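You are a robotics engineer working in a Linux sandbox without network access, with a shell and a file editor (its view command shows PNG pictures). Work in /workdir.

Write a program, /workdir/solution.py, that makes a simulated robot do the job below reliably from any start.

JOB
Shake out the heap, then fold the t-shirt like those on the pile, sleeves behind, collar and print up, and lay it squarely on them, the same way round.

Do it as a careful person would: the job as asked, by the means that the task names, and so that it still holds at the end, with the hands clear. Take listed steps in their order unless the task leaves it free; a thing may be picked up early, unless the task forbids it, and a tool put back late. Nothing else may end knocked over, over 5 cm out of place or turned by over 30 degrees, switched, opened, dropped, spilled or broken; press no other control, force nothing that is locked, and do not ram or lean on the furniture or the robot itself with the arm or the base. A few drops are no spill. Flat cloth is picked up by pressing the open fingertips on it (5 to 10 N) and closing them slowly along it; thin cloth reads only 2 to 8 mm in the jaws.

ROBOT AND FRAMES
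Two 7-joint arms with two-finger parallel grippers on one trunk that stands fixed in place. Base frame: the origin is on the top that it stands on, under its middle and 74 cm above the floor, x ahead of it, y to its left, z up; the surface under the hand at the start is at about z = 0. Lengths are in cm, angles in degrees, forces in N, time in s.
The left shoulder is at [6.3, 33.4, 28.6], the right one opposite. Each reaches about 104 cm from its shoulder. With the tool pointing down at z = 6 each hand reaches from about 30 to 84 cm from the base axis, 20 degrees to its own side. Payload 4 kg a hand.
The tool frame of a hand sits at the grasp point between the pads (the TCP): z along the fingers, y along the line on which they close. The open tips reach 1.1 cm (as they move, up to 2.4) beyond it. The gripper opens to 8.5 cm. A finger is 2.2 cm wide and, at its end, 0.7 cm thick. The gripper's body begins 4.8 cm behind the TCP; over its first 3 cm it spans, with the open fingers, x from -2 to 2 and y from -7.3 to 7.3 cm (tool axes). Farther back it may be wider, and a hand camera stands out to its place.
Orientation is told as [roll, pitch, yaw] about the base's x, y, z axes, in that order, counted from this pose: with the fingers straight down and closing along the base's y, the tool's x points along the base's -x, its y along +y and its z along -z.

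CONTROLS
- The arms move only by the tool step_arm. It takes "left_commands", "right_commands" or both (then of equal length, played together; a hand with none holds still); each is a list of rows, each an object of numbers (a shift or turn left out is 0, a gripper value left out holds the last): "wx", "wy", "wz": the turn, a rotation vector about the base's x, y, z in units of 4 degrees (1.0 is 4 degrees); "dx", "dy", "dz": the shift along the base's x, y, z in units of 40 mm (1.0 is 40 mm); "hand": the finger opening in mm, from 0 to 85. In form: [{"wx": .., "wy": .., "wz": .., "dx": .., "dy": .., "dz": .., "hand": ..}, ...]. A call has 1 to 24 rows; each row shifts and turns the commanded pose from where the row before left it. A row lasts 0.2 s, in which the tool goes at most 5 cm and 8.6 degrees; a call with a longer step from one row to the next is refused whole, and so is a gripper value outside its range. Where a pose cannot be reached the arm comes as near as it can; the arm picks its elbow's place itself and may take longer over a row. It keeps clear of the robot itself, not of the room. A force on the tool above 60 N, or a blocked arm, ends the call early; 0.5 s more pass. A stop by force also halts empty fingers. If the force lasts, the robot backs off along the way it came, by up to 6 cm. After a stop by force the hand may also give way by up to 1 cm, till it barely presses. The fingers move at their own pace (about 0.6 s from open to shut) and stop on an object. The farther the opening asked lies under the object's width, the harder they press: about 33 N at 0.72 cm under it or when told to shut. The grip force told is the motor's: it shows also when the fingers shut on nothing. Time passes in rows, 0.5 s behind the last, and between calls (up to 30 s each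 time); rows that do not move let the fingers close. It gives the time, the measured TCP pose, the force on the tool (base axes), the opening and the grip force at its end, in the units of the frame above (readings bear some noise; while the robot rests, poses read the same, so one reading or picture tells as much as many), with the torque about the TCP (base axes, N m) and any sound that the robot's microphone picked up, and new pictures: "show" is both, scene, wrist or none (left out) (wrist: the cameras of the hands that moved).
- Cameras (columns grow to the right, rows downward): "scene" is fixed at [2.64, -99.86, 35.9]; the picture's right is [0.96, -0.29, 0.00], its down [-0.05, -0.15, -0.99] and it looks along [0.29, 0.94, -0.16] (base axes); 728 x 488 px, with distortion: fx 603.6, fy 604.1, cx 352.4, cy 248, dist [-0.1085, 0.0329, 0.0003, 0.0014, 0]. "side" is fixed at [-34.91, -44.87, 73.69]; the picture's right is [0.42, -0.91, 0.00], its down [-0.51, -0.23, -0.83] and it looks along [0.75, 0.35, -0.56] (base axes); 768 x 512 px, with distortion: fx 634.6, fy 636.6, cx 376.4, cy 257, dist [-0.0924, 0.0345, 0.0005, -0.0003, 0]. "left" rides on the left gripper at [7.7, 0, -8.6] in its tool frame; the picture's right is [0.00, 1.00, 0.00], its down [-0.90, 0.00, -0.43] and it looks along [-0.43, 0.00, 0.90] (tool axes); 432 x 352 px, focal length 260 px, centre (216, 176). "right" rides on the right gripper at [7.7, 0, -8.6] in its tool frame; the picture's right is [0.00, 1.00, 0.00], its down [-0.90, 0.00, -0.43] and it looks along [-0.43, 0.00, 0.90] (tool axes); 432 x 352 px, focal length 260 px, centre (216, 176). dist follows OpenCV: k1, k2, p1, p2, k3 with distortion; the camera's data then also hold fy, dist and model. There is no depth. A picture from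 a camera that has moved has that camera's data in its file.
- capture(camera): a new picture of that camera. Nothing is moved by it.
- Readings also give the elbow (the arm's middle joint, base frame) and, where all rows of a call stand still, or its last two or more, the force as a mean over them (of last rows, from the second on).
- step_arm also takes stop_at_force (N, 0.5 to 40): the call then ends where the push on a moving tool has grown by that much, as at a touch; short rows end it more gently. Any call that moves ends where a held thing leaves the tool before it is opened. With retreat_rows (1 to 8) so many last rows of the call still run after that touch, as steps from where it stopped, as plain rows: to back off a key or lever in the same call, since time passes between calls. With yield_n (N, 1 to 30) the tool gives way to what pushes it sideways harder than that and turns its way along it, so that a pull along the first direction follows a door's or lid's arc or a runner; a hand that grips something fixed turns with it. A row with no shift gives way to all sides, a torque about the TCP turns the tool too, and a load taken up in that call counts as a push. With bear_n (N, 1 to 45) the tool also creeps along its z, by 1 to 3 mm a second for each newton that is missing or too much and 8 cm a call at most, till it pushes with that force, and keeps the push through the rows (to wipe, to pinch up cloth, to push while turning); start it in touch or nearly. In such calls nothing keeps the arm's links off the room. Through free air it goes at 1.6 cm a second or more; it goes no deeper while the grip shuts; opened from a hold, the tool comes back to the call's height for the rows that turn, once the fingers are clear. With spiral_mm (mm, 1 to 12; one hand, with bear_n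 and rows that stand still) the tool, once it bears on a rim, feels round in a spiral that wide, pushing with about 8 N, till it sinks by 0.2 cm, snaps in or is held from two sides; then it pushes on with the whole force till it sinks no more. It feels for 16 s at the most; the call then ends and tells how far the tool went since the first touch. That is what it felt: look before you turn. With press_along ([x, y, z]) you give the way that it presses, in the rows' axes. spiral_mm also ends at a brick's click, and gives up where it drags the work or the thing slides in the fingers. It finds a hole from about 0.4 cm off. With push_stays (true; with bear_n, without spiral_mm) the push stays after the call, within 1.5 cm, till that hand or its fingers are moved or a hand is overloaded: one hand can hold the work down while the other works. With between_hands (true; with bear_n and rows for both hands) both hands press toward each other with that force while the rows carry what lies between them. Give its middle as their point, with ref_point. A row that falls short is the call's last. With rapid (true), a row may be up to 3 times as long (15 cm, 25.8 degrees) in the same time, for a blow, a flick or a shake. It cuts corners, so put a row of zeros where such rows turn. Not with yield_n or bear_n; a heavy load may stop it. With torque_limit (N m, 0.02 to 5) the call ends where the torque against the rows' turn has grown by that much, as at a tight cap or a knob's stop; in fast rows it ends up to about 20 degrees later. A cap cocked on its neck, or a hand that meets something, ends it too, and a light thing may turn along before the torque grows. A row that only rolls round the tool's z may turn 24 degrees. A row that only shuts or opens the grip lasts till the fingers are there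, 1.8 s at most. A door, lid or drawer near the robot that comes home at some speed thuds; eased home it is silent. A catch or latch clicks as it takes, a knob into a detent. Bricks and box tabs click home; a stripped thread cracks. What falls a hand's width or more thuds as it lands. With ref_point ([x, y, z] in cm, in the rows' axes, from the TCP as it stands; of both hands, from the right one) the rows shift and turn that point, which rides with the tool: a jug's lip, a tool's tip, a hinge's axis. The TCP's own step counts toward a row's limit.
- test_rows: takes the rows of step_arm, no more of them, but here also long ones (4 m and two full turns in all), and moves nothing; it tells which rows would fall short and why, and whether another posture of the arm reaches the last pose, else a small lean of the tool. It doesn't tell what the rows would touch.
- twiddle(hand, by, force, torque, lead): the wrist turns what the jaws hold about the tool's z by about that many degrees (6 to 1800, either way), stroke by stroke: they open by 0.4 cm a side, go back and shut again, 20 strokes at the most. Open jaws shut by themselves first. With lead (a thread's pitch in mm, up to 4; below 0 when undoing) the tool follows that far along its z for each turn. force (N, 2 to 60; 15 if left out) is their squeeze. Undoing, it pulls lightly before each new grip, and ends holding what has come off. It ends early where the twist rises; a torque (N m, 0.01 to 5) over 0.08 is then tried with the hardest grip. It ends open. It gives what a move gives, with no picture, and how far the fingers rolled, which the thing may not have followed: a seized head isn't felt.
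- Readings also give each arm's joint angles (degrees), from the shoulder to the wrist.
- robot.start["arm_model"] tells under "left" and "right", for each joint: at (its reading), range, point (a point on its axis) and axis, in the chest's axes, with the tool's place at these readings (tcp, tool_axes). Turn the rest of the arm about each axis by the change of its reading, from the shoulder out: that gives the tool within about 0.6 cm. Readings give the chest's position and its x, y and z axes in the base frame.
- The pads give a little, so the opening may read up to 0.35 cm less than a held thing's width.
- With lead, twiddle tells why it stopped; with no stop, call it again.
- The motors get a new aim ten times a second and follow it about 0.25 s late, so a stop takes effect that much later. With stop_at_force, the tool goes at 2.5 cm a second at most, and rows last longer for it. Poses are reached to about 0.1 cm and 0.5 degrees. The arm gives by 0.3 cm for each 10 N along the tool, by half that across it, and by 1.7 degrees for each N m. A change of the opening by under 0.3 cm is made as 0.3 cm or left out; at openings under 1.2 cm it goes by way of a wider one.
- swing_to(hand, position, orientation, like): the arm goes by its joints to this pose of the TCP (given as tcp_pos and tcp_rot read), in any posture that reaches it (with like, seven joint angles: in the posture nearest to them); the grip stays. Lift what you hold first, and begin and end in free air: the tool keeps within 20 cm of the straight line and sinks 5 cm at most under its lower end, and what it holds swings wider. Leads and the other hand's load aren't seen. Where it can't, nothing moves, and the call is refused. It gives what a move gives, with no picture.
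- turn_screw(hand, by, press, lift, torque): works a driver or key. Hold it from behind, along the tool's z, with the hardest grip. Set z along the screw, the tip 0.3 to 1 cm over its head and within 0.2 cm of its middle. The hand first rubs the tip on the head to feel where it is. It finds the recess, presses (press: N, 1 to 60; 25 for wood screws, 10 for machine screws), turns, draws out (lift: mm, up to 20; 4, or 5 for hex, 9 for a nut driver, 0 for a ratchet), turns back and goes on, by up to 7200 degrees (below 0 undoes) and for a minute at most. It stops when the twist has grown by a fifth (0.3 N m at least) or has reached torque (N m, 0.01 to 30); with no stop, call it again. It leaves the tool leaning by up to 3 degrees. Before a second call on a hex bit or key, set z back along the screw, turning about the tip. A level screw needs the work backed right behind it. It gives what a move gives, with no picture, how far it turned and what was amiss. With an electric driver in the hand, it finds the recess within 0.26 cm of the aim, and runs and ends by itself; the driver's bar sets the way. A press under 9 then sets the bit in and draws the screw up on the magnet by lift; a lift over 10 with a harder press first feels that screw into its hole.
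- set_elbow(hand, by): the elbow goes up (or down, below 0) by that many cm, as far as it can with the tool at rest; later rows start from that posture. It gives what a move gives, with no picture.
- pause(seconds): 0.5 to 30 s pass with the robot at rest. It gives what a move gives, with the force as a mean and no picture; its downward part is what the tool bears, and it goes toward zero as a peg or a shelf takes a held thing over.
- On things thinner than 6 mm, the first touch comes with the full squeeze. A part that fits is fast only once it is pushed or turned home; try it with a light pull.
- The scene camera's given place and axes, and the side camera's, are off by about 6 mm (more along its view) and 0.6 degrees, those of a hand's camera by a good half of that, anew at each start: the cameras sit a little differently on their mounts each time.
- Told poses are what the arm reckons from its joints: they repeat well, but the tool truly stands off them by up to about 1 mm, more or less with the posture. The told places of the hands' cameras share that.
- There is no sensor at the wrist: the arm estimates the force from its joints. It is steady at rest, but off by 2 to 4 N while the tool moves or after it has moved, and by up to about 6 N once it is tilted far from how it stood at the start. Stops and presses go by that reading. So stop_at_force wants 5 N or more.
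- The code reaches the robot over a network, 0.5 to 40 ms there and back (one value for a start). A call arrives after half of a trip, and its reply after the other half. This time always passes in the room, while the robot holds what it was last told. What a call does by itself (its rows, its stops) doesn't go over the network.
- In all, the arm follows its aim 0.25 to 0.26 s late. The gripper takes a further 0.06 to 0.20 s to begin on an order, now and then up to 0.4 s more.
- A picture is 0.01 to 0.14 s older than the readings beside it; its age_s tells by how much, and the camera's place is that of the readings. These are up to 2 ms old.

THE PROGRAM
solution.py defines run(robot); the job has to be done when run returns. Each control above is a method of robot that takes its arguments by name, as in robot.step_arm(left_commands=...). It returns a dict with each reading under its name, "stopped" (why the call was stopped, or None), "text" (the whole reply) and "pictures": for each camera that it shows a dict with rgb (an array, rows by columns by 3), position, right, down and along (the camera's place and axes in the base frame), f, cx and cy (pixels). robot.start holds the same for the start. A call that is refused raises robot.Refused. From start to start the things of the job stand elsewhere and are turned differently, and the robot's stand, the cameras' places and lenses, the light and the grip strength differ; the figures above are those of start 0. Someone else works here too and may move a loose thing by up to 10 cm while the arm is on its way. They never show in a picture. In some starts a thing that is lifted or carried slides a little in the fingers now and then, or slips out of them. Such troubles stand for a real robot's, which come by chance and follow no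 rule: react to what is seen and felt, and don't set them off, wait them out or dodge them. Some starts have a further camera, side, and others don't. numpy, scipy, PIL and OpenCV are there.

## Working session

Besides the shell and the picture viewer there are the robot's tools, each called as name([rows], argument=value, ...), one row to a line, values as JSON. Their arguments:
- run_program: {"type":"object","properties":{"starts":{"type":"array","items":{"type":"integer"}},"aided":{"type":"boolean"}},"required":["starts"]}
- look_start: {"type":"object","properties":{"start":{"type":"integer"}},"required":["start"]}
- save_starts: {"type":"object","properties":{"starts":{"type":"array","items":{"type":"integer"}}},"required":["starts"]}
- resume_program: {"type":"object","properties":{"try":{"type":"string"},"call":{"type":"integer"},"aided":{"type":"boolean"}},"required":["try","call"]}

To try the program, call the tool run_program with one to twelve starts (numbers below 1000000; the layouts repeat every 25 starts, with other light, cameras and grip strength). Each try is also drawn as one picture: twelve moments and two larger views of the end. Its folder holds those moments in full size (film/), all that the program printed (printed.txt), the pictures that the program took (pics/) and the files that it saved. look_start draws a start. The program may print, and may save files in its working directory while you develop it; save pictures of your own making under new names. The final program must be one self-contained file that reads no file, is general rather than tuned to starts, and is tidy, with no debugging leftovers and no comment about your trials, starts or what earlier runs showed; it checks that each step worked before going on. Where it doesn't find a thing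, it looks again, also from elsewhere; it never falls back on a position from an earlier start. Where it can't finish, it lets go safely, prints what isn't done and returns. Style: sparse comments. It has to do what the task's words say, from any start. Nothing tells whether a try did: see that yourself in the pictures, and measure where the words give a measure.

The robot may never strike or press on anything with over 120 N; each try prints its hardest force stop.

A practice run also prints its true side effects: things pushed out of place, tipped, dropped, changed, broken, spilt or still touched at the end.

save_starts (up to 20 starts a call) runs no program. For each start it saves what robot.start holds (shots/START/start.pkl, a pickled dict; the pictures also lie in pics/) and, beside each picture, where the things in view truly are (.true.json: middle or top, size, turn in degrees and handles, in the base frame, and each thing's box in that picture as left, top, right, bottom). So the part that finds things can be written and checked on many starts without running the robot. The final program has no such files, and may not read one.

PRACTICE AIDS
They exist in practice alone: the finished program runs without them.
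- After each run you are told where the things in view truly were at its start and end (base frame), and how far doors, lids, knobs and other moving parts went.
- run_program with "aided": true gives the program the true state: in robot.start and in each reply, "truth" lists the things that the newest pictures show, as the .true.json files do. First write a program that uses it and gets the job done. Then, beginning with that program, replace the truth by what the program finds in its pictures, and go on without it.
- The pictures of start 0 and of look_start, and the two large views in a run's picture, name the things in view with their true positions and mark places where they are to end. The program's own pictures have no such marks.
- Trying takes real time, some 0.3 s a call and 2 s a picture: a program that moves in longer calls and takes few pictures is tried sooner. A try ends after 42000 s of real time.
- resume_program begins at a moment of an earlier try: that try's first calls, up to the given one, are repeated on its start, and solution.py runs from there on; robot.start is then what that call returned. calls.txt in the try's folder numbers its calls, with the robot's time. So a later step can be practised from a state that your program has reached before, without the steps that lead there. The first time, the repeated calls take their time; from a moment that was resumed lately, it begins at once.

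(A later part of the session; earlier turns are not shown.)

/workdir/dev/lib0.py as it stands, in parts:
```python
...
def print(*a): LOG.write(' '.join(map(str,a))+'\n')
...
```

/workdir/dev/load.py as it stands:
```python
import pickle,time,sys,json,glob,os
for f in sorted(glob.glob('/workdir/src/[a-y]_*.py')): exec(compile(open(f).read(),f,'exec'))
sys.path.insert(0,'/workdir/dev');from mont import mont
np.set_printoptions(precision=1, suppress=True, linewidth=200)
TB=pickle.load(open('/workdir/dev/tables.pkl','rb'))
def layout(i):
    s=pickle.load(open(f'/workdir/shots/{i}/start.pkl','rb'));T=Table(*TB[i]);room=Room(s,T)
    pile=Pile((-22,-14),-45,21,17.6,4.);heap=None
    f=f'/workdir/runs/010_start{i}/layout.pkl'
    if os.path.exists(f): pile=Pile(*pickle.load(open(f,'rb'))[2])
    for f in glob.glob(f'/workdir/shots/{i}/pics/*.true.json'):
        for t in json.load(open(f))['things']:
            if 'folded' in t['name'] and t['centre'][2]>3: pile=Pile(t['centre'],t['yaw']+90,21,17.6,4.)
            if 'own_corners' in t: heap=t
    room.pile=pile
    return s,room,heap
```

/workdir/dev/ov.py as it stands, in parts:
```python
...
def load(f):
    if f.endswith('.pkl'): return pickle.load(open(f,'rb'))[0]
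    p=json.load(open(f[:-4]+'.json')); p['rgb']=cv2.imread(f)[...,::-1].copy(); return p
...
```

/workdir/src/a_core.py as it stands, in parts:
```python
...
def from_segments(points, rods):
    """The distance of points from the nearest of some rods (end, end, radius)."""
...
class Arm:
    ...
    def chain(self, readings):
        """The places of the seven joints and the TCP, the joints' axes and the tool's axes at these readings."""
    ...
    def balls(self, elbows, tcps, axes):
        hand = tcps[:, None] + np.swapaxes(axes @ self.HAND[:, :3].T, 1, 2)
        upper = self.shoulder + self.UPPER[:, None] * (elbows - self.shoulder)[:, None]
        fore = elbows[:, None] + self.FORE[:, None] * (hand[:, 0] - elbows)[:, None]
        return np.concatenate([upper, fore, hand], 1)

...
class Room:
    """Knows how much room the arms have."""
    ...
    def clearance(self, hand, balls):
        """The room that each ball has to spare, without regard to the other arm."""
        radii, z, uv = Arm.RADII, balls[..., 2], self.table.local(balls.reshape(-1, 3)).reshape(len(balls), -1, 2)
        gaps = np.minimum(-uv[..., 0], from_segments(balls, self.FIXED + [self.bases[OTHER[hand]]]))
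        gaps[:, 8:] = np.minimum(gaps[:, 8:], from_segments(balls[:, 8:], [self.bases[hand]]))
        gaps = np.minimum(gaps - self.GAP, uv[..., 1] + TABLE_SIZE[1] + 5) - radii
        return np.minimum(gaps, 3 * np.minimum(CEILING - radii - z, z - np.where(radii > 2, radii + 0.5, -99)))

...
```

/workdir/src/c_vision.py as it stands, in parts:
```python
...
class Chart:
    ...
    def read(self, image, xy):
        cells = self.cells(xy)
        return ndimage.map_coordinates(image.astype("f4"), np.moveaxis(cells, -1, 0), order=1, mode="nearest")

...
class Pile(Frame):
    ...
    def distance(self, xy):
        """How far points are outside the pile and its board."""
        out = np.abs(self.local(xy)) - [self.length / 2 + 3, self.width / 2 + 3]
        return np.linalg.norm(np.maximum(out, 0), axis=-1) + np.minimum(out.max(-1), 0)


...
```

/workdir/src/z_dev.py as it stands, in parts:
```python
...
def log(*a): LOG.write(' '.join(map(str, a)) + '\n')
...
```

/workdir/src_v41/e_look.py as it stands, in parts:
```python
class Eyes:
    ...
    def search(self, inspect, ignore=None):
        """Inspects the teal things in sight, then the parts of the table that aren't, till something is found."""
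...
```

```bash
cd /workdir && cut -c1-290 runs/042_start643/log.txt | sed -n 14,200p | grep -v "capture\|pause"
```

```text
#15 [29s t=23.0] step_arm/5 pile_at>beside>_follow  r [-1.1, -7.4, 38.6] F[-0.1, -2.9, 0.0] w8.53/0.1 q[113, -8, 12, 99, -4, 88, 79]
PILE [-18.2 -15. ] [-21.   22.6  18.6   4. ]
CASE 0 [40.3 15.2] 117 plans [31, 31, 32, 32, 32, 33, 34, 34]
#18 [794s t=57.2] step_arm/13 bring>travel>_follow  l [43.6, 39.1, 25.7] F[-1.0, 0.8, -2.1] w4.52/0.0 q[-29, 19, -21, 95, 1, 73, 64]
#19 [795s t=58.9] swing_to/7 travel>_follow>raise_elbow  l [43.7, 39.1, 25.6] F[-1.3, 1.1, -1.6] w4.52/0.0 q[-14, 18, -1, 96, -6, 74, 71]
#20 [798s t=62.4] step_arm/13 bring>travel>_follow  l [49.4, 14.1, 16.8] F[0.0, -0.3, -1.4] w4.52/0.0 q[1, 42, -26, 79, 5, 74, 126]
#21 [799s t=64.3] swing_to/7 bring>travel>raise_elbow  l [49.3, 14.1, 16.8] F[-1.6, -0.7, -2.0] w4.52/0.1 q[16, 38, 0, 80, -12, 74, 140]
#22 [802s t=67.8] step_arm/11 bring>travel>_follow  r [35.6, 7.3, 16.8] F[-0.8, 0.4, 0.0] w4.52/0.1 q[78, 26, 24, 106, 2, 34, 148]
#23 [804s t=70.3] swing_to/7 bring>travel>raise_elbow  r [35.6, 7.2, 16.8] F[-1.5, -0.4, -0.7] w4.52/0.1 q[62, 25, 2, 105, 19, 36, 132]
#24 test_rows  _run_code>run>can_follow
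CAN True 31 spare 0.6
#25 [805s t=71.7] step_arm/3 run>carry>_follow  l [48.9, 12.1, 24.2] F[-1.4, 0.8, -0.8] w4.52/0.0 q[18, 35, -1, 72, -10, 86, 134] | r [35.4, 5.2, 24.2] F[-1.4, -0.2, -1.6] w4.52/0.1 q[60, 17, -1, 102, 18, 48, 138]
#26 [808s t=75.6] step_arm/13 run>carry>_follow  l [9.4, -8.1, 28.8] F[0.1, -1.3, -0.3] w4.52/0.0 q[64, 15, -10, 96, -16, 69, 52] | r [0.3, -19.8, 28.9] F[1.4, -0.8, 1.1] w4.52/0.2 q[85, -22, -39, 125, 5, 77, 117]
#27 [811s t=78.8] swing_to/7 carry>_follow>raise_elbow  r [0.3, -19.7, 28.9] F[0.7, -1.4, 0.4] w4.52/0.0 q[141, -15, -3, 126, 14, 81, 92]
#28 [812s t=80.1] step_arm/3 run>carry>_follow  l [0.8, -13.8, 27.7] F[-1.1, 0.8, 0.5] w4.52/0.0 q[76, 21, -12, 90, -16, 66, 30] | r [-6.4, -26.2, 27.8] F[0.6, -0.4, 0.4] w4.52/0.1 q[147, -8, -16, 122, 6, 82, 84]
#29 [815s t=83.3] step_arm/13 run>carry>_follow  l [-21.8, -6.8, 7.1] F[3.2, -1.2, 2.6] w4.67/0.0 q[83, 54, -23, 98, -38, 49, 34] | r [-29.6, -18.4, 7.9] F[1.4, -1.6, 0.3] w4.52/0.1 q[158, 36, -12, 108, 24, 49, 63]
#30 [817s t=84.2] step_arm/1 _run_code>run>release  l [-22.0, -6.7, 7.0] F[2.0, 0.0, 2.1] w3.64/0.0 q[83, 54, -23, 98, -38, 49, 34] | r [-29.6, -18.4, 7.9] F[0.9, -1.4, 0.0] w3.52/0.1 q[158, 36, -12, 108, 24, 49, 63]
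#31 [820s t=86.2] step_arm/3 run>release>_follow  l [-21.8, -6.7, 16.9] F[-0.3, 0.0, -2.4] w3.48/0.1 q[83, 43, -24, 96, -36, 59, 25] | r [-29.6, -18.5, 17.9] F[0.4, -0.6, 0.1] w3.52/0.0 q[156, 26, -15, 102, 19, 64, 70]
RESULT ok
#32 [827s t=91.9] step_arm/15 bring>travel>_follow  l [26.9, -1.4, 36.3] F[-0.8, 1.7, -0.2] w8.53/0.1 q[42, 14, 5, 86, -27, 87, -9]
#33 [830s t=95.8] step_arm/13 bring>travel>_follow  l [28.8, 49.3, 30.8] F[-1.0, 0.0, 0.2] w8.53/0.0 q[7, -5, 42, 110, 2, 74, -6]
#34 [831s t=97.3] step_arm/1 bring>travel>_follow  l [25.2, 52.2, 30.1] F[-0.7, -0.8, 0.2] w8.53/0.1 q[4, -7, 44, 113, 5, 73, -6]
#35 [833s t=100.2] swing_to/7 bring>travel>raise_elbow  l [25.2, 52.2, 30.1] F[-2.6, 0.3, 0.8] w8.53/0.0 q[-43, -4, 2, 111, 0, 72, 0]
#36 [835s t=102.7] step_arm/9 bring>travel>_follow  r [-4.2, -17.6, 35.5] F[-0.2, -0.4, -1.8] w8.53/0.1 q[117, -24, 14, 117, -12, 81, 92]
#37 [837s t=104.7] swing_to/7 bring>travel>raise_elbow  r [-4.2, -17.6, 35.5] F[-0.2, -2.4, -1.4] w8.53/0.0 q[94, -22, 1, 117, -18, 84, 104]
#40 [841s t=108.9] step_arm/11 bring>travel>_follow  r [-11.7, -14.4, 35.6] F[1.1, -2.4, 0.0] w8.53/0.1 q[64, -26, -41, 111, -20, 79, 10]
#41 [842s t=109.6] step_arm/1 bring>travel>_follow  r [-13.2, -14.4, 35.8] F[1.8, -1.7, -0.7] w8.53/0.0 q[62, -29, -43, 110, -22, 79, 4]
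#42 [845s t=113.7] swing_to/7 bring>travel>raise_elbow  r [-13.2, -14.3, 35.8] F[1.6, -1.7, -0.4] w8.53/0.0 q[137, -15, -4, 111, 5, 72, -37]
#45 [848s t=116.7] step_arm/6 bring>travel>_follow  r [-22.0, -15.4, 36.4] F[2.3, -1.4, -2.0] w8.53/0.0 q[144, -3, -6, 100, 2, 75, 0]
#48 [851s t=119.4] step_arm/4 bring>travel>_follow  r [-15.3, -24.0, 36.0] F[-0.5, 0.7, -0.7] w8.53/0.1 q[152, -22, -3, 114, -1, 74, 25]
CASE 1 [37.2  5.7] 103 plans [29, 30, 31, 31, 31, 32, 33, 33]
#51 [892s t=138.9] step_arm/14 bring>travel>_follow  l [46.3, 33.4, 25.8] F[-3.0, 0.4, 1.4] w4.52/0.1 q[-23, 23, -25, 90, 3, 75, 64]
#52 [894s t=140.8] swing_to/7 travel>_follow>raise_elbow  l [46.4, 33.3, 25.7] F[-2.3, 0.2, 0.1] w4.52/0.1 q[-6, 21, -1, 91, -5, 76, 73]
#53 [896s t=143.9] step_arm/13 bring>travel>_follow  l [45.8, 2.4, 16.7] F[0.1, 0.1, -0.2] w4.52/0.1 q[16, 46, -28, 72, 7, 78, 125]
#54 [898s t=145.7] swing_to/7 bring>travel>raise_elbow  l [45.8, 2.4, 16.7] F[-1.1, -0.2, -0.6] w4.52/0.0 q[29, 42, -3, 73, -10, 78, 138]
#55 [900s t=148.2] step_arm/9 bring>travel>_follow  r [4.7, -2.2, 32.6] F[-1.5, -0.8, -1.0] w4.52/0.1 q[144, -25, 21, 130, 39, 54, 51]
#56 [902s t=150.7] swing_to/7 travel>_follow>raise_elbow  r [4.7, -2.2, 32.6] F[-2.0, -2.0, -0.3] w4.52/0.1 q[105, -22, 0, 129, 19, 43, 76]
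#57 [904s t=152.8] step_arm/8 bring>travel>_follow  r [30.9, -0.7, 16.8] F[-0.8, -1.3, -0.7] w4.52/0.0 q[89, 19, 31, 119, 10, 34, 124]
#58 [905s t=154.9] swing_to/7 bring>travel>raise_elbow  r [30.9, -0.8, 16.7] F[0.6, -0.8, -0.2] w4.52/0.1 q[64, 18, -1, 118, 28, 38, 107]
#59 test_rows  _run_code>run>can_follow
CAN True 29 spare 0.6
#60 [907s t=156.1] step_arm/3 run>carry>_follow  l [45.0, 0.6, 24.3] F[-0.7, 0.8, -1.3] w4.52/0.1 q[31, 39, -4, 65, -9, 88, 132] | r [30.2, -2.8, 24.3] F[-0.2, 0.0, -1.9] w4.52/0.1 q[61, 8, -4, 114, 23, 50, 115]
#61 [909s t=159.4] step_arm/10 run>carry>_follow  l [13.0, -8.7, 28.8] F[1.4, 0.1, -1.5] w4.52/0.1 q[63, 17, -6, 93, -17, 72, 66] | r [2.4, -18.9, 28.8] F[1.1, -0.6, 0.5] w4.52/0.0 q[83, -22, -35, 126, 6, 76, 113]
#62 [912s t=162.6] swing_to/7 carry>_follow>raise_elbow  r [2.4, -18.8, 28.8] F[0.5, -1.9, 0.8] w4.52/0.0 q[134, -16, -2, 126, 15, 80, 90]
#63 [913s t=163.9] step_arm/4 run>carry>_follow  l [0.6, -14.0, 27.6] F[0.6, 0.7, -0.3] w4.52/0.0 q[80, 21, -6, 90, -18, 66, 32] | r [-6.4, -26.3, 27.8] F[0.4, 1.6, -0.7] w4.52/0.0 q[143, -8, -20, 122, 5, 82, 85]
#64 [918s t=167.8] step_arm/13 run>carry>_follow  l [-21.8, -6.8, 7.1] F[1.3, 0.3, 2.7] w4.67/0.2 q[86, 53, -19, 98, -42, 51, 38] | r [-29.7, -18.6, 8.0] F[0.4, -0.2, 0.4] w4.52/0.0 q[156, 36, -14, 108, 25, 49, 62]
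#65 [920s t=168.8] step_arm/1 _run_code>run>release  l [-21.8, -6.8, 7.1] F[-0.6, -0.1, 1.6] w3.6/0.0 q[86, 53, -19, 98, -42, 51, 38] | r [-29.6, -18.6, 8.0] F[0.5, -0.6, -0.4] w3.52/0.0 q[156, 36, -15, 108, 25, 49, 62]
#66 [922s t=170.7] step_arm/3 run>release>_follow  l [-21.8, -6.8, 16.9] F[0.8, -0.3, -1.0] w3.48/0.0 q[86, 42, -18, 96, -40, 61, 28] | r [-29.6, -18.5, 17.9] F[-1.3, -1.2, -1.5] w3.52/0.0 q[152, 26, -20, 102, 21, 64, 68]
RESULT ok
CASE 2 [39.9 14.9] 127 plans [31, 31, 31, 31, 33, 34, 34, 35]
#67 [990s t=193.4] step_arm/18 bring>travel>_follow  l [48.9, 15.4, 16.9] F[-0.1, 0.1, -1.4] w4.48/0.0 q[7, 37, -11, 84, -7, 71, 128]
#68 [993s t=197.3] step_arm/17 bring>travel>_follow  r [14.0, -12.8, 14.7] F[-1.5, 1.7, -0.1] w4.52/0.0 q[104, 18, -13, 140, 43, 54, 149]
#69 [997s t=201.8] step_arm/16 bring>travel>_follow  r [36.7, 6.4, 16.9] F[-1.1, -1.0, 0.8] w4.52/0.1 q[63, 24, 8, 107, 11, 32, 153]
#70 test_rows  _run_code>run>can_follow
CAN True 31 spare 0.6
#71 [998s t=203.8] step_arm/3 run>carry>_follow  l [48.7, 13.6, 24.2] F[-0.7, 0.3, -1.4] w4.48/0.0 q[9, 33, -12, 76, -7, 82, 123] | r [36.6, 4.5, 24.1] F[0.0, -0.4, -0.6] w4.52/0.0 q[62, 17, 6, 103, 11, 44, 155]
#72 [1002s t=207.7] step_arm/13 run>carry>_follow  l [9.3, -8.0, 29.0] F[-0.8, 0.9, -0.4] w4.48/0.1 q[53, 15, -24, 96, -12, 68, 46] | r [0.7, -19.9, 28.9] F[0.5, -1.0, 1.0] w4.52/0.1 q[88, -22, -36, 125, 5, 77, 119]
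#73 [1005s t=210.8] swing_to/7 carry>_follow>raise_elbow  r [0.7, -19.8, 29.0] F[1.0, -0.8, -1.0] w4.52/0.1 q[140, -16, -4, 126, 14, 81, 95]
#74 [1006s t=211.9] step_arm/3 run>carry>_follow  l [0.8, -13.9, 27.9] F[-0.4, 0.7, 0.1] w4.48/0.0 q[68, 22, -23, 89, -11, 65, 25] | r [-6.4, -26.3, 27.9] F[1.0, -1.3, 0.6] w4.52/0.0 q[146, -8, -17, 122, 6, 82, 84]
#75 [1010s t=216.0] step_arm/13 run>carry>_follow  l [-21.8, -6.8, 7.0] F[2.5, -2.8, 1.3] w4.67/0.1 q[78, 57, -33, 98, -28, 44, 26] | r [-29.6, -18.5, 7.9] F[0.8, -0.6, -0.5] w4.52/0.1 q[158, 36, -12, 108, 24, 49, 63]
#76 [1013s t=216.9] step_arm/1 _run_code>run>release  l [-21.8, -6.6, 7.0] F[1.5, -1.9, 0.8] w3.6/0.0 q[77, 57, -33, 98, -28, 44, 27] | r [-29.6, -18.5, 7.9] F[0.9, -0.6, -0.5] w3.52/0.0 q[158, 36, -12, 108, 24, 49, 63]
#77 [1016s t=218.8] step_arm/3 run>release>_follow  l [-21.9, -6.7, 16.9] F[0.9, -0.8, -1.9] w3.48/0.1 q[76, 46, -34, 96, -29, 55, 19] | r [-29.6, -18.5, 17.9] F[0.9, -1.1, -1.4] w3.52/0.1 q[156, 26, -15, 102, 19, 64, 70]
RESULT ok
CASE 3 [36.4 10.1] 104 plans [30, 30, 30, 30, 31, 31, 32, 33]
#78 [1053s t=240.4] step_arm/18 bring>travel>_follow  l [44.8, 6.8, 16.8] F[0.8, -0.1, 0.5] w4.48/0.1 q[7, 44, -36, 80, 12, 75, 124]
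#79 [1056s t=243.3] swing_to/7 bring>travel>raise_elbow  l [44.8, 6.9, 16.8] F[-1.2, -0.7, -1.7] w4.48/0.0 q[25, 39, -3, 80, -9, 75, 141]
#80 [1060s t=248.1] step_arm/20 bring>travel>_follow  r [30.1, 3.5, 16.8] F[-1.1, -0.3, 0.6] w4.52/0.1 q[82, 21, 18, 113, 15, 37, 117]
#81 test_rows  _run_code>run>can_follow
CAN True 30 spare 0.6
#82 [1061s t=249.3] step_arm/3 run>carry>_follow  l [44.3, 5.0, 24.3] F[-0.1, 0.6, -1.2] w4.48/0.0 q[27, 34, -4, 73, -9, 85, 136] | r [29.5, 1.4, 24.2] F[0.0, 0.4, -2.3] w4.52/0.1 q[82, 12, 17, 110, 17, 50, 119]
#83 [1064s t=253.6] step_arm/14 run>carry>_follow  l [0.8, -13.9, 27.7] F[-0.4, 0.3, -0.8] w4.48/0.1 q[78, 21, -8, 90, -18, 66, 32] | r [-6.4, -26.4, 27.7] F[0.4, 0.1, 0.2] w4.52/0.1 q[122, -10, -36, 122, 3, 82, 90]
#84 [1067s t=256.0] swing_to/7 carry>_follow>raise_elbow  r [-6.3, -26.4, 27.8] F[0.0, 0.4, 0.1] w4.52/0.0 q[158, -8, -7, 123, 6, 82, 82]
#85 [1072s t=259.9] step_arm/13 run>carry>_follow  l [-21.9, -6.9, 7.1] F[2.8, -2.9, 2.5] w4.64/0.1 q[85, 54, -21, 98, -40, 50, 36] | r [-29.6, -18.5, 7.9] F[0.7, -0.1, 1.7] w4.52/0.0 q[161, 35, -8, 108, 21, 48, 65]
#86 [1074s t=260.9] step_arm/1 _run_code>run>release  l [-21.9, -6.8, 7.0] F[1.8, -1.9, 2.4] w3.69/0.1 q[85, 54, -21, 98, -40, 50, 36] | r [-29.6, -18.5, 7.9] F[0.7, -0.1, 1.7] w3.52/0.0 q[161, 35, -8, 108, 21, 48, 65]
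#87 [1076s t=262.8] step_arm/3 run>release>_follow  l [-22.0, -6.8, 16.8] F[1.1, 0.3, -2.2] w3.56/0.0 q[84, 43, -22, 96, -38, 60, 26] | r [-29.7, -18.4, 17.9] F[0.7, -0.6, -0.5] w3.52/0.0 q[158, 26, -12, 102, 18, 64, 70]
RESULT ok
```

```bash
cd /workdir && cat > dev/t13.py <<'E'
exec(open('/workdir/dev/load.py').read())
import re
def seg(p): return np.vstack([np.linspace(p[i],p[j],21) for i,j in ((1,3),(3,5),(5,7))])
for d in sorted(glob.glob('/workdir/runs/042_start*')):
    n=int(d.split('start')[-1]);st,room,_=layout(n%25);last={};seen=set();prev=''
    for l in open(d+'/log.txt'):
        for h,p,q in re.findall(r'([lr]) (\[[^]]*\]) F\[[^]]*\] w\S+ q(\[[^]]*\])',l): last[h]=np.array(eval(q))
        if l.startswith('#'): prev=l.split()[4] if len(l.split())>4 else ''
        if l.startswith('RETRY') or (l.startswith('#') and 'release>_follow' in l and n in (20,21,627,643,644)):
            if l.startswith('RETRY'): last['l']=np.array(eval(re.search(r'left_joint angles: (\[[^]]*\])',l)[1]))
            a,_,ta=room.arms['left'].chain(last['l']);b,_,tb=room.arms['right'].chain(last['r'])
            key=tuple((last['l']/6).round())
            if key in seen: continue
            seen.add(key)
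            D=distance.cdist(seg(a),seg(b));m=from_segments(seg(a),[(*Room.FIXED[0][:2],0)]);hd=from_segments(seg(a),[(*Room.FIXED[2][:2],0)])
            B=room.arms['left'].balls(a[3:4],a[7:8],ta[None]);c=room.clearance('left',B)[0]
            print(n,'STUCK' if l.startswith('RETRY') else 'free ',a[7],'arms %.1f'%D.min(),np.unravel_index(D.argmin(),D.shape)[0],'mast %.1f @%d'%(m.min(),m.argmin()),seg(a)[m.argmin()],'head %.1f'%hd.min(),'model %.1f ball %d'%(c.min(),c.argmin()))
E
python3 dev/t13.py; grep -h "^SURVEY" runs/041*/log.txt | sed 's/.*bare//' | awk '{print $NF}' | tr -d ']' | tr '\n' ' '; echo; grep -h "^PILE" runs/04[12]*/log.txt | awk '{print $NF}' | tr -d ']' | tr '\n' ' '; grep -m1 -A0 "RETRY 1" runs/042_start609/log.txt | cut -c300-420
```

```text
20 free  [-16.   -7.1  18.6] arms 12.9 41 mast 12.7 @54 [-10.4 -11.3  28.8] head 13.4 model 0.7 ball 14
20 free  [-15.2  -7.4  14.7] arms 12.8 41 mast 12.5 @54 [ -9.4 -11.1  25. ] head 11.1 model 2.1 ball 15
20 free  [-16.   -7.3  18.4] arms 12.5 41 mast 12.3 @54 [-10.1 -11.   28.6] head 13.4 model 1.9 ball 15
20 free  [-15.   -8.1  18.1] arms 12.1 41 mast 13.1 @55 [-10.2 -11.7  27.1] head 13.1 model 1.4 ball 14
21 free  [-22.   -7.9  19.1] arms 13.5 62 mast 14.2 @51 [-10.7 -13.1  30.7] head 18.2 model 1.6 ball 13
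21 free  [-21.9  -8.1  18.1] arms 13.4 62 mast 13.7 @32 [ 2.4 -7.2 48.6] head 17.7 model 1.7 ball 13
21 free  [-21.2  -7.9  18.3] arms 13.6 62 mast 12.9 @31 [ 2.  -5.4 50.5] head 17.2 model 1.2 ball 13
21 free  [-22.1  -7.7  18.5] arms 13.7 62 mast 13.8 @32 [ 2.6 -7.2 48.8] head 17.8 model 1.6 ball 13
609 STUCK [-19.5  -3.7  14.9] arms 11.2 41 mast 12.9 @27 [ 2.3 -5.9 48.5] head 12.7 model 1.1 ball 7
609 STUCK [-19.3  -3.7  15.4] arms 11.1 41 mast 12.6 @27 [ 2.  -5.4 49.3] head 12.8 model 1.6 ball 7
612 STUCK [-15.1  -5.4  10.8] arms 11.4 41 mast 13.3 @55 [-10.3 -10.6  19.1] head 9.0 model 1.6 ball 18
612 STUCK [-15.1  -5.5  11.2] arms 11.7 41 mast 12.5 @27 [ 2.  -4.8 50.1] head 9.0 model 1.7 ball 18
612 STUCK [-15.1  -5.5  11.7] arms 11.5 41 mast 12.5 @27 [ 2.  -4.6 50.4] head 9.1 model 1.8 ball 18
612 STUCK [-15.5  -5.6  12.2] arms 12.3 41 mast 11.2 @27 [ 0.4 -4.6 50.7] head 9.5 model 1.2 ball 4
612 STUCK [-15.5  -5.6  15. ] arms 12.1 41 mast 11.4 @27 [ 0.6 -3.7 52.5] head 10.4 model 1.5 ball 4
627 free  [-25.7  -4.4  17.9] arms 13.9 62 mast 10.0 @31 [ 0.4 -4.1 46.3] head 17.2 model 0.5 ball 5
627 STUCK [-19.7  -6.4  18.3] arms 16.3 62 mast 10.1 @51 [ -5.7 -10.   27.3] head 14.9 model -2.2 ball 13
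627 free  [-25.1  -4.4  17.6] arms 14.4 62 mast 10.9 @48 [ -7.8 -10.4  29.2] head 16.9 model 2.3 ball 8
627 STUCK [-19.4  -6.7  18.4] arms 16.2 62 mast 10.2 @52 [-6.7 -9.8 26.7] head 14.9 model -2.3 ball 13
628 STUCK [-17.3  -7.2  13.7] arms 12.1 41 mast 12.5 @28 [ 2.  -4.4 50.9] head 12.1 model 1.7 ball 14
628 STUCK [-17.4  -7.2  13.7] arms 12.0 41 mast 12.5 @28 [ 1.9 -4.5 50.8] head 12.2 model 1.8 ball 14
633 STUCK [-18.4  -7.5  14.3] arms 12.0 41 mast 12.1 @28 [ 1.5 -4.4 50.8] head 13.4 model 2.0 ball 14
633 STUCK [-18.4  -7.6  12.1] arms 12.1 41 mast 14.7 @52 [ -9.5 -13.4  23.3] head 12.8 model 1.7 ball 12
633 STUCK [-18.4  -7.6  12.5] arms 12.1 41 mast 12.4 @28 [ 1.9 -5.1 49.6] head 13.0 model 1.9 ball 12
633 STUCK [-15.2  -9.1  12.6] arms 11.6 41 mast 14.1 @55 [ -8.7 -12.7  20.5] head 11.8 model 1.8 ball 7
633 STUCK [-18.4  -7.6  12.6] arms 12.0 41 mast 14.6 @53 [-10.3 -12.8  22.7] head 12.9 model 2.0 ball 12
633 STUCK [-18.4  -7.6  14.3] arms 12.1 41 mast 12.8 @28 [ 2.2 -4.5 50.8] head 13.4 model 2.0 ball 14
633 STUCK [-18.3  -7.5  14.2] arms 12.1 41 mast 12.8 @28 [ 2.2 -4.5 50.8] head 13.3 model 2.0 ball 14
643 free  [-21.9  -6.4  16.9] arms 14.4 62 mast 12.5 @50 [ -9.3 -11.7  29.5] head 16.3 model 3.8 ball 9
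643 free  [-21.5  -7.   16.8] arms 14.2 62 mast 12.6 @50 [ -8.8 -12.   29.4] head 16.2 model 4.0 ball 9
643 free  [-21.3  -7.1  16.6] arms 14.2 62 mast 12.6 @50 [ -8.4 -12.   29.1] head 15.9 model 3.9 ball 9
644 free  [-17.   -8.8  17.2] arms 12.7 41 mast 13.5 @53 [ -9.5 -12.5  28.4] head 14.3 model 3.4 ball 15
644 free  [-16.5  -8.5  16.9] arms 12.2 41 mast 13.5 @53 [ -9.3 -12.6  28. ] head 13.6 model 1.2 ball 14
644 free  [-16.9  -8.6  16.9] arms 13.7 41 mast 13.0 @52 [ -8.7 -12.4  29.5] head 13.9 model 3.2 ball 15
644 free  [-16.8  -8.8  17.1] arms 12.3 41 mast 13.6 @53 [ -9.5 -12.7  28.3] head 14.1 model 1.3 ball 14
649 STUCK [-17.6  -4.2  10.9] arms 11.4 41 mast 13.9 @54 [-11.4 -10.7  19.4] head 10.2 model 1.2 ball 15
649 STUCK [-17.6  -4.1  11.1] arms 11.4 41 mast 13.9 @54 [-11.4 -10.6  19.6] head 10.3 model 1.3 ball 15
649 STUCK [-17.6  -4.2  11.1] arms 11.4 41 mast 13.9 @54 [-11.4 -10.7  19.6] head 10.3 model 1.3 ball 15
649 STUCK [-17.5  -4.   14.7] arms 11.1 41 mast 12.5 @28 [ 1.7 -5.7 49.8] head 11.1 model 2.2 ball 17
649 STUCK [-17.5  -4.1  15.8] arms 11.2 41 mast 12.6 @28 [ 1.7 -5.4 50.5] head 11.7 model 2.0 ball 15
4.3 4.4 3.7 3.7 3.8 3.2 3.3 3.3 3.3 3.3 3.3 3.5 3.4 3.4 4.1   4.6 4.4 4.4 4.4 4.4 
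4.7 4.5 4.6 4.6 4.3 4.9 4.8 4.7 4.9 4.9 4.8 4.9 4.9 4.8 4.9 4.8  4.9 4.8 4.8  4.9 4.9 4.1 4.9 4.9 4.9 3.6 4.7 4.9 4.8 4.9 4.1 4.1 3.9 4.1 4.2 4.3 4.3 4.1 4.3 4.1 3.9 3.7 3.9 3.8 4.5 4.2 4.3 4.4 4.5 4.7 4.5 4.6 4.6 3.9 3.9 3.8 4.6 4.8 4.7 5.2 3.7 4.8 4.9 4.7 3.5 4.2 4.8  3.7 5.4  left hand out of reach, approached as far as the arm can: row 1 (row 1: the arm would meet the other arm; short by 4.7 c
```

```bash
cd /workdir; wc -l src/*.py; cat src/a_core.py
```

```text
  304 src/a_core.py
  180 src/b_motion.py
  252 src/c_vision.py
  145 src/d_shape.py
  149 src/e_look.py
  129 src/f_plan.py
  103 src/f_transfer.py
   63 src/g_hands.py
  445 src/h_job.py
   83 src/z_dev.py
 1853 total
"""Shake out a t-shirt, fold it and lay it on the pile. Lengths in cm, angles in degrees, base frame."""
import contextlib
import itertools

import cv2
import numpy as np
from scipy import linalg, ndimage, optimize
from scipy.spatial import distance
from scipy.spatial.transform import Rotation

HANDS = ("left", "right")
OTHER = {"left": "right", "right": "left"}
UP = np.array([0.0, 0.0, 1.0])
DOWN_POSE = np.diag([-1.0, 1.0, -1.0])
CAMERA_AT = np.array([7.7, 0.0, -8.6])
CAMERA_AXES = np.array([[0.0, 1.0, 0.0], [-0.903, 0.0, -0.43], [-0.43, 0.0, 0.903]])  # right, down, along
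CEILING = 78.5  # underside of the wall cupboard, less a margin
TABLE_SIZE = (80.0, 120.0)


class Trouble(Exception):
    """A step did not work; look again and choose anew."""


class NoWay(Trouble):
    """The arms cannot get to where they are wanted; nothing has moved."""


# ---------------------------------------------------------------- geometry

def unit(v):
    v = np.asarray(v, float)
    return v / max(np.linalg.norm(v), 1e-9)


def heading(angle):
    return np.array([np.cos(np.radians(angle)), np.sin(np.radians(angle))])


def bearing(v):
    return float(np.degrees(np.arctan2(v[1], v[0])))


def wrap(angle):
    return (angle + 180.0) % 360.0 - 180.0


def across(v):
    return np.array([-v[1], v[0]])


def at(xy, z):
    return np.array([xy[0], xy[1], z], float)


def about(axis, angle):
    """Rotation matrices about axis 1 (y) or 2 (z) for an array of angles in radians."""
    i, j = ((2, 0), (0, 1))[axis - 1]
    m = np.zeros(np.shape(angle) + (3, 3))
    m[..., axis, axis] = 1
    m[..., i, i] = m[..., j, j] = np.cos(angle)
    m[..., j, i] = np.sin(angle)
    m[..., i, j] = -m[..., j, i]
    return m


def pose(xy, z, yaw, lean=(0.0, 0.0)):
    """A hand pose: the TCP, the bearing of the camera's side, and how far the hand leans toward x and y."""
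    return np.array([xy[0], xy[1], z, yaw, lean[0], lean[1]], float)


def tool_axes(poses):
    poses = np.atleast_2d(poses)
    tip = np.stack([-poses[:, 5], poses[:, 4], 0 * poses[:, 4]], 1)
    return (Rotation.from_rotvec(tip, degrees=True).as_matrix()
            @ about(2, np.radians(poses[:, 3])) @ np.diag([1.0, -1.0, -1.0]))


def poses_of(points, axes):
    back = -axes[:, :, 2]
    slope = np.hypot(back[:, 0], back[:, 1])
    lean = back[:, :2] * (np.degrees(np.arctan2(slope, back[:, 2])) / np.maximum(slope, 1e-9))[:, None]
    upright = Rotation.from_rotvec(np.c_[lean[:, 1], -lean[:, 0], 0 * slope], degrees=True).as_matrix() @ axes
    yaw = np.degrees(np.unwrap(np.arctan2(upright[:, 1, 0], upright[:, 0, 0])))
    return np.c_[points, yaw, lean]


def in_rows(ways, step=4.8, turn=8.2):
    """Cuts ways (hand -> equally many poses) into equally many steps, each short enough for a row."""
    ways = {h: np.asarray(w, float) for h, w in ways.items()}
    cost = 1e-6
    for way in ways.values():
        d = np.diff(way, axis=0)
        lean = np.linalg.norm(way[:, 4:], axis=1)
        spin = np.linalg.norm(d[:, 3:], axis=1) * (1 + np.maximum(lean[1:], lean[:-1]) / 230)
        cost = np.maximum(cost, np.maximum(np.linalg.norm(d[:, :3], axis=1) / step, spin / turn))
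    knots = np.r_[0, np.cumsum(cost)]
    t = np.linspace(0, knots[-1], int(np.ceil(knots[-1])) + 1)
    return {h: np.stack([np.interp(t, knots, c) for c in w.T], 1) for h, w in ways.items()}


def from_segments(points, rods):
    """The distance of points from the nearest of some rods (end, end, radius)."""
    flat = np.reshape(points, (-1, 3)).T.astype("f4")
    a, b, radius = (np.array(c, "f4") for c in zip(*rods))
    length = np.linalg.norm(b - a, axis=1)[:, None]
    way = (b - a) / length
    t = way @ flat - (way * a).sum(1)[:, None]
    squares = (flat * flat).sum(0) - 2 * a @ flat + (a * a).sum(1)[:, None] - t * t + (t - np.clip(t, 0, length)) ** 2
    return (np.sqrt(np.abs(squares)) - radius[:, None]).min(0).reshape(np.shape(points)[:-1])


class Frame:
    """A place and a bearing on the table; u runs along the bearing, v to its left."""

    def __init__(self, centre, angle):
        self.centre, self.angle = np.array(centre[:2], float), float(angle)
        self.u, self.v = heading(angle), heading(angle + 90)

    def world(self, uv):
        return self.centre + np.asarray(uv, float) @ np.array([self.u, self.v])

    def carry(self, poses):
        """Hand poses that are given in this frame, in the base frame."""
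        leans = self.world(poses[..., 4:]) - self.centre
        return np.concatenate([self.world(poses[..., :2]), poses[..., 2:4] + [0, self.angle], leans], -1)

    def local(self, xy):
        return (np.asarray(xy, float)[..., :2] - self.centre) @ np.array([self.u, self.v]).T


class Table(Frame):
    """u points at the wall; the origin is the far left corner."""

    def from_wall(self, points):
        return -self.local(points)[..., 0]

    def inside(self, points):
        uv = self.local(points)
        return np.minimum(-uv, uv + TABLE_SIZE).min(-1)


# ---------------------------------------------------------------- the arms

class Arm:
    """Elbow-up kinematics of one arm and a model of its bulk as balls."""

    HAND = np.array([[0, 0, -31, 5], [0, 0, -25, 4.6], [0, 0, -19, 4.2], [0, 0, -14, 4.2], [0, 0, -9, 4.2],
                     [7.7, 0, -9, 2.2], [5.5, 2.6, -14, 2.6], [5.5, -2.6, -14, 2.6], [-5, 0, -9, 2.2],
                     [0, 4.6, -6, 2.4], [0, -4.6, -6, 2.4], [0, 1.5, -1, 1.6], [0, -1.5, -1, 1.6]], float)
    UPPER, FORE = np.array([0.3, 0.55, 0.8, 1.0]), np.array([0.25, 0.5, 0.75])
    RADII = np.r_[5.5, 5.5, 6, 6.5, 5.5, 5, 4.6, HAND[:, 3]]
    LIMITS = np.array([[-170, -120, 5, -170, -114, -168], [170, 120, 143.5, 170, 114, 168]], float)

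    def __init__(self, start, hand):
        model = start["arm_model"][hand]
        points = np.array(model["point"]) + start["chest position"]
        self.model, self.points = model, np.vstack([points, np.add(model["tcp"], start["chest position"])])
        self.shoulder = at(points[0], points[1][2])
        self.upper = np.linalg.norm(points[3] - points[1])
        self.fore = np.linalg.norm(points[5] - points[3])
        self.tool = np.linalg.norm(np.array(model["tcp"]) - model["point"][5])

    def joints(self, poses):
        """Swing, shoulder, elbow and the three wrist angles, with the axes of the tool."""
        poses = np.atleast_2d(poses)
        axes = tool_axes(poses)
        v = poses[:, :3] - self.tool * axes[:, :, 2] - self.shoulder
        inward = -0.6 * np.sign(self.shoulder[1])
        swing = (np.arctan2(v[:, 1], v[:, 0]) - inward + np.pi) % (2 * np.pi) + inward - np.pi
        bend = ((v ** 2).sum(1) - self.upper ** 2 - self.fore ** 2) / (2 * self.upper * self.fore)
        elbow = np.arccos(np.clip(bend, -1, 1))
        lift = (np.arctan2(np.hypot(v[:, 0], v[:, 1]), v[:, 2])
                - np.arctan2(self.fore * np.sin(elbow), self.upper + self.fore * np.cos(elbow)))
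        m = np.swapaxes(about(2, swing) @ about(1, lift + elbow), 1, 2) @ axes * [-1, -1, 1]
        s = np.where(m[:, 0, 2] < 0, -1, 1)
        wrist = (np.arctan2(s * m[:, 1, 2], s * m[:, 0, 2]), s * np.arccos(np.clip(m[:, 2, 2], -1, 1)),
                 np.arctan2(s * m[:, 2, 1], -s * m[:, 2, 0]))
        return np.degrees(np.stack([swing, lift, elbow, *wrist], 1)), axes

    @staticmethod
    def jump(q):
        """The largest step in a sequence of joint angles; a nearly straight wrist need not follow its own."""
        jumps, bend = np.abs(np.diff(q, axis=0)), np.abs(q[:, 4])
        jumps[np.minimum(bend[1:], bend[:-1]) < 10, 3:] = 0
        return jumps.max(initial=0)

    def poses(self, q):
        q = np.radians(q)
        upper = about(2, q[:, 0]) @ about(1, q[:, 1])
        fore = upper @ about(1, q[:, 2])
        axes = fore @ about(2, q[:, 3]) @ about(1, q[:, 4]) @ about(2, q[:, 5]) * [-1, -1, 1]
        tcp = self.shoulder + self.upper * upper[:, :, 2] + self.fore * fore[:, :, 2] + self.tool * axes[:, :, 2]
        return poses_of(tcp, axes)

    def chain(self, readings):
        """The places of the seven joints and the TCP, the joints' axes and the tool's axes at these readings."""
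        axes = np.array(self.model["axis"])
        turns = Rotation.from_rotvec(axes * np.subtract(readings, self.model["at"])[:, None], degrees=True).as_matrix()
        turns = np.array(list(itertools.accumulate(turns, np.matmul)))
        links = np.einsum("nij,nj->ni", turns, np.diff(self.points, axis=0))
        return (np.cumsum(np.vstack([self.points[0], links]), 0), np.einsum("nij,nj->ni", turns, axes),
                turns[-1] @ np.transpose(self.model["tool_axes"]))

    def drift(self, readings, way):
        """The upper arm's roll and the elbow's real place along a way: the arm follows it with the least turning."""
        q, rolls, elbows = np.array(readings, float), [], []
        for target, target_axes in zip(way[:, :3], tool_axes(way)):
            for _ in range(3):
                points, axes, tool = self.chain(q)
                rates = np.c_[np.cross(axes, points[-1] - points[:-1]) / 100, axes]
                error = np.r_[(target - points[-1]) / 100, Rotation.from_matrix(target_axes @ tool.T).as_rotvec()]
                q += np.degrees(rates @ np.linalg.solve(rates.T @ rates + 1e-4 * np.eye(6), error))
            rolls.append(abs(q[2]))
            elbows.append(points[3])
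        return np.array(rolls), np.array(elbows)

    def upright(self, hand_pose):
        """The seven readings with which the elbow stands in the upright plane."""
        (q,), side = self.joints(hand_pose)[0], np.sign(self.shoulder[1])
        return np.array([-side * q[0], q[1], 0, q[2], side * q[3], q[4], side * q[5]])

    def balls(self, elbows, tcps, axes):
        hand = tcps[:, None] + np.swapaxes(axes @ self.HAND[:, :3].T, 1, 2)
        upper = self.shoulder + self.UPPER[:, None] * (elbows - self.shoulder)[:, None]
        fore = elbows[:, None] + self.FORE[:, None] * (hand[:, 0] - elbows)[:, None]
        return np.concatenate([upper, fore, hand], 1)

    def body(self, poses):
        """The balls' centres and the joints' slack, counted so that it compares with a clearance in cm."""
        poses = np.atleast_2d(poses)
        q, axes = self.joints(poses)
        r = np.radians(q)
        balls = self.balls(self.shoulder + self.upper * (about(2, r[:, 0]) @ about(1, r[:, 1]))[:, :, 2], poses[:, :3], axes)
        wrist = balls[:, 7] - self.shoulder
        slack = np.minimum(q - self.LIMITS[0], self.LIMITS[1] - q) * 0.6
        stretch = self.upper + self.fore - 1.0 - np.linalg.norm(wrist, axis=1)
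        return balls, np.c_[slack, stretch, np.hypot(wrist[:, 0], wrist[:, 1]) - 8], q


class Room:
    """Knows how much room the arms have."""

    FIXED = [((0, 0, 11), (-15.5, 0, 72), 2.0), ((-15.5, 0, 72), (-15.5, 0, 110), 3.0),
             ((-8, 0, 10.5), (5, 0, 10.5), 3.0), ((0, 0, 0), (0, 0, 4), 4.8)]
    GAP = 2.5

    def __init__(self, start, table):
        self.arms = {h: Arm(start, h) for h in HANDS}
        self.bases = {h: (at(arm.shoulder, 0), arm.shoulder, 6.0) for h, arm in self.arms.items()}
        self.table, self.pile = table, None

    def clearance(self, hand, balls):
        """The room that each ball has to spare, without regard to the other arm."""
        radii, z, uv = Arm.RADII, balls[..., 2], self.table.local(balls.reshape(-1, 3)).reshape(len(balls), -1, 2)
        gaps = np.minimum(-uv[..., 0], from_segments(balls, self.FIXED + [self.bases[OTHER[hand]]]))
        gaps[:, 8:] = np.minimum(gaps[:, 8:], from_segments(balls[:, 8:], [self.bases[hand]]))
        gaps = np.minimum(gaps - self.GAP, uv[..., 1] + TABLE_SIZE[1] + 5) - radii
        return np.minimum(gaps, 3 * np.minimum(CEILING - radii - z, z - np.where(radii > 2, radii + 0.5, -99)))

    def gaps(self, hand, poses):
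        """The clearances and the joints' slack at each pose; also the balls and joints."""
        balls, slack, q = self.arms[hand].body(poses)
        return np.c_[self.clearance(hand, balls), slack], balls, q

    def alone(self, hand, poses):
        """The least of the gaps at each pose; also the balls and joints."""
        gaps, balls, q = self.gaps(hand, poses)
        return gaps.min(1), balls, q

    def around(self, points):
        """How far points are from the wall, the mast and the arms' bases."""
        return np.minimum(self.table.from_wall(points), from_segments(points, self.FIXED + list(self.bases.values())))

    def passage(self, *ends):
        """The middle of a way; if an end lies behind the mast, the gap between the mast and the right arm."""
        behind = any(x < 0 and y > -30 for x, y in ends)
        return self.arms["right"].shoulder[:2] / 2 if behind else np.mean(ends, 0)

    def apart(self, a, b):
        """The room between each set of balls of one arm and each of the other."""
        gaps = distance.cdist(np.swapaxes(a, 0, 1).reshape(-1, 3), np.swapaxes(b, 0, 1).reshape(-1, 3))
        gaps = (gaps.reshape(len(Arm.RADII), -1) - Arm.RADII[:, None]).min(0).reshape(len(a), -1, len(b))
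        return (gaps - Arm.RADII[:, None]).min(1) - self.GAP

    def beside(self, hand, balls, others):
        """The least room of an arm's balls at each step, with the other arm at rest or moving in step."""
        gaps = self.apart(balls, others)
        return np.minimum(self.clearance(hand, balls).min(1), gaps[:, 0] if len(others) == 1 else gaps.diagonal())

    def spare(self, ways):
        """The least room along ways (hand -> poses, or one pose for a hand at rest)."""
        least, balls = 99.0, []
        for hand, way in ways.items():
            room, b, q = self.alone(hand, way)
            balls.append(b)
            if len(room) > 1:
                least = min(least, room.min())
            if Arm.jump(q) > 45:
                return -50.0
        if len(balls) == 2:
            gaps = self.apart(*balls)
            least = min(least, (gaps if 1 in gaps.shape else gaps.diagonal()).min())
        return least
```

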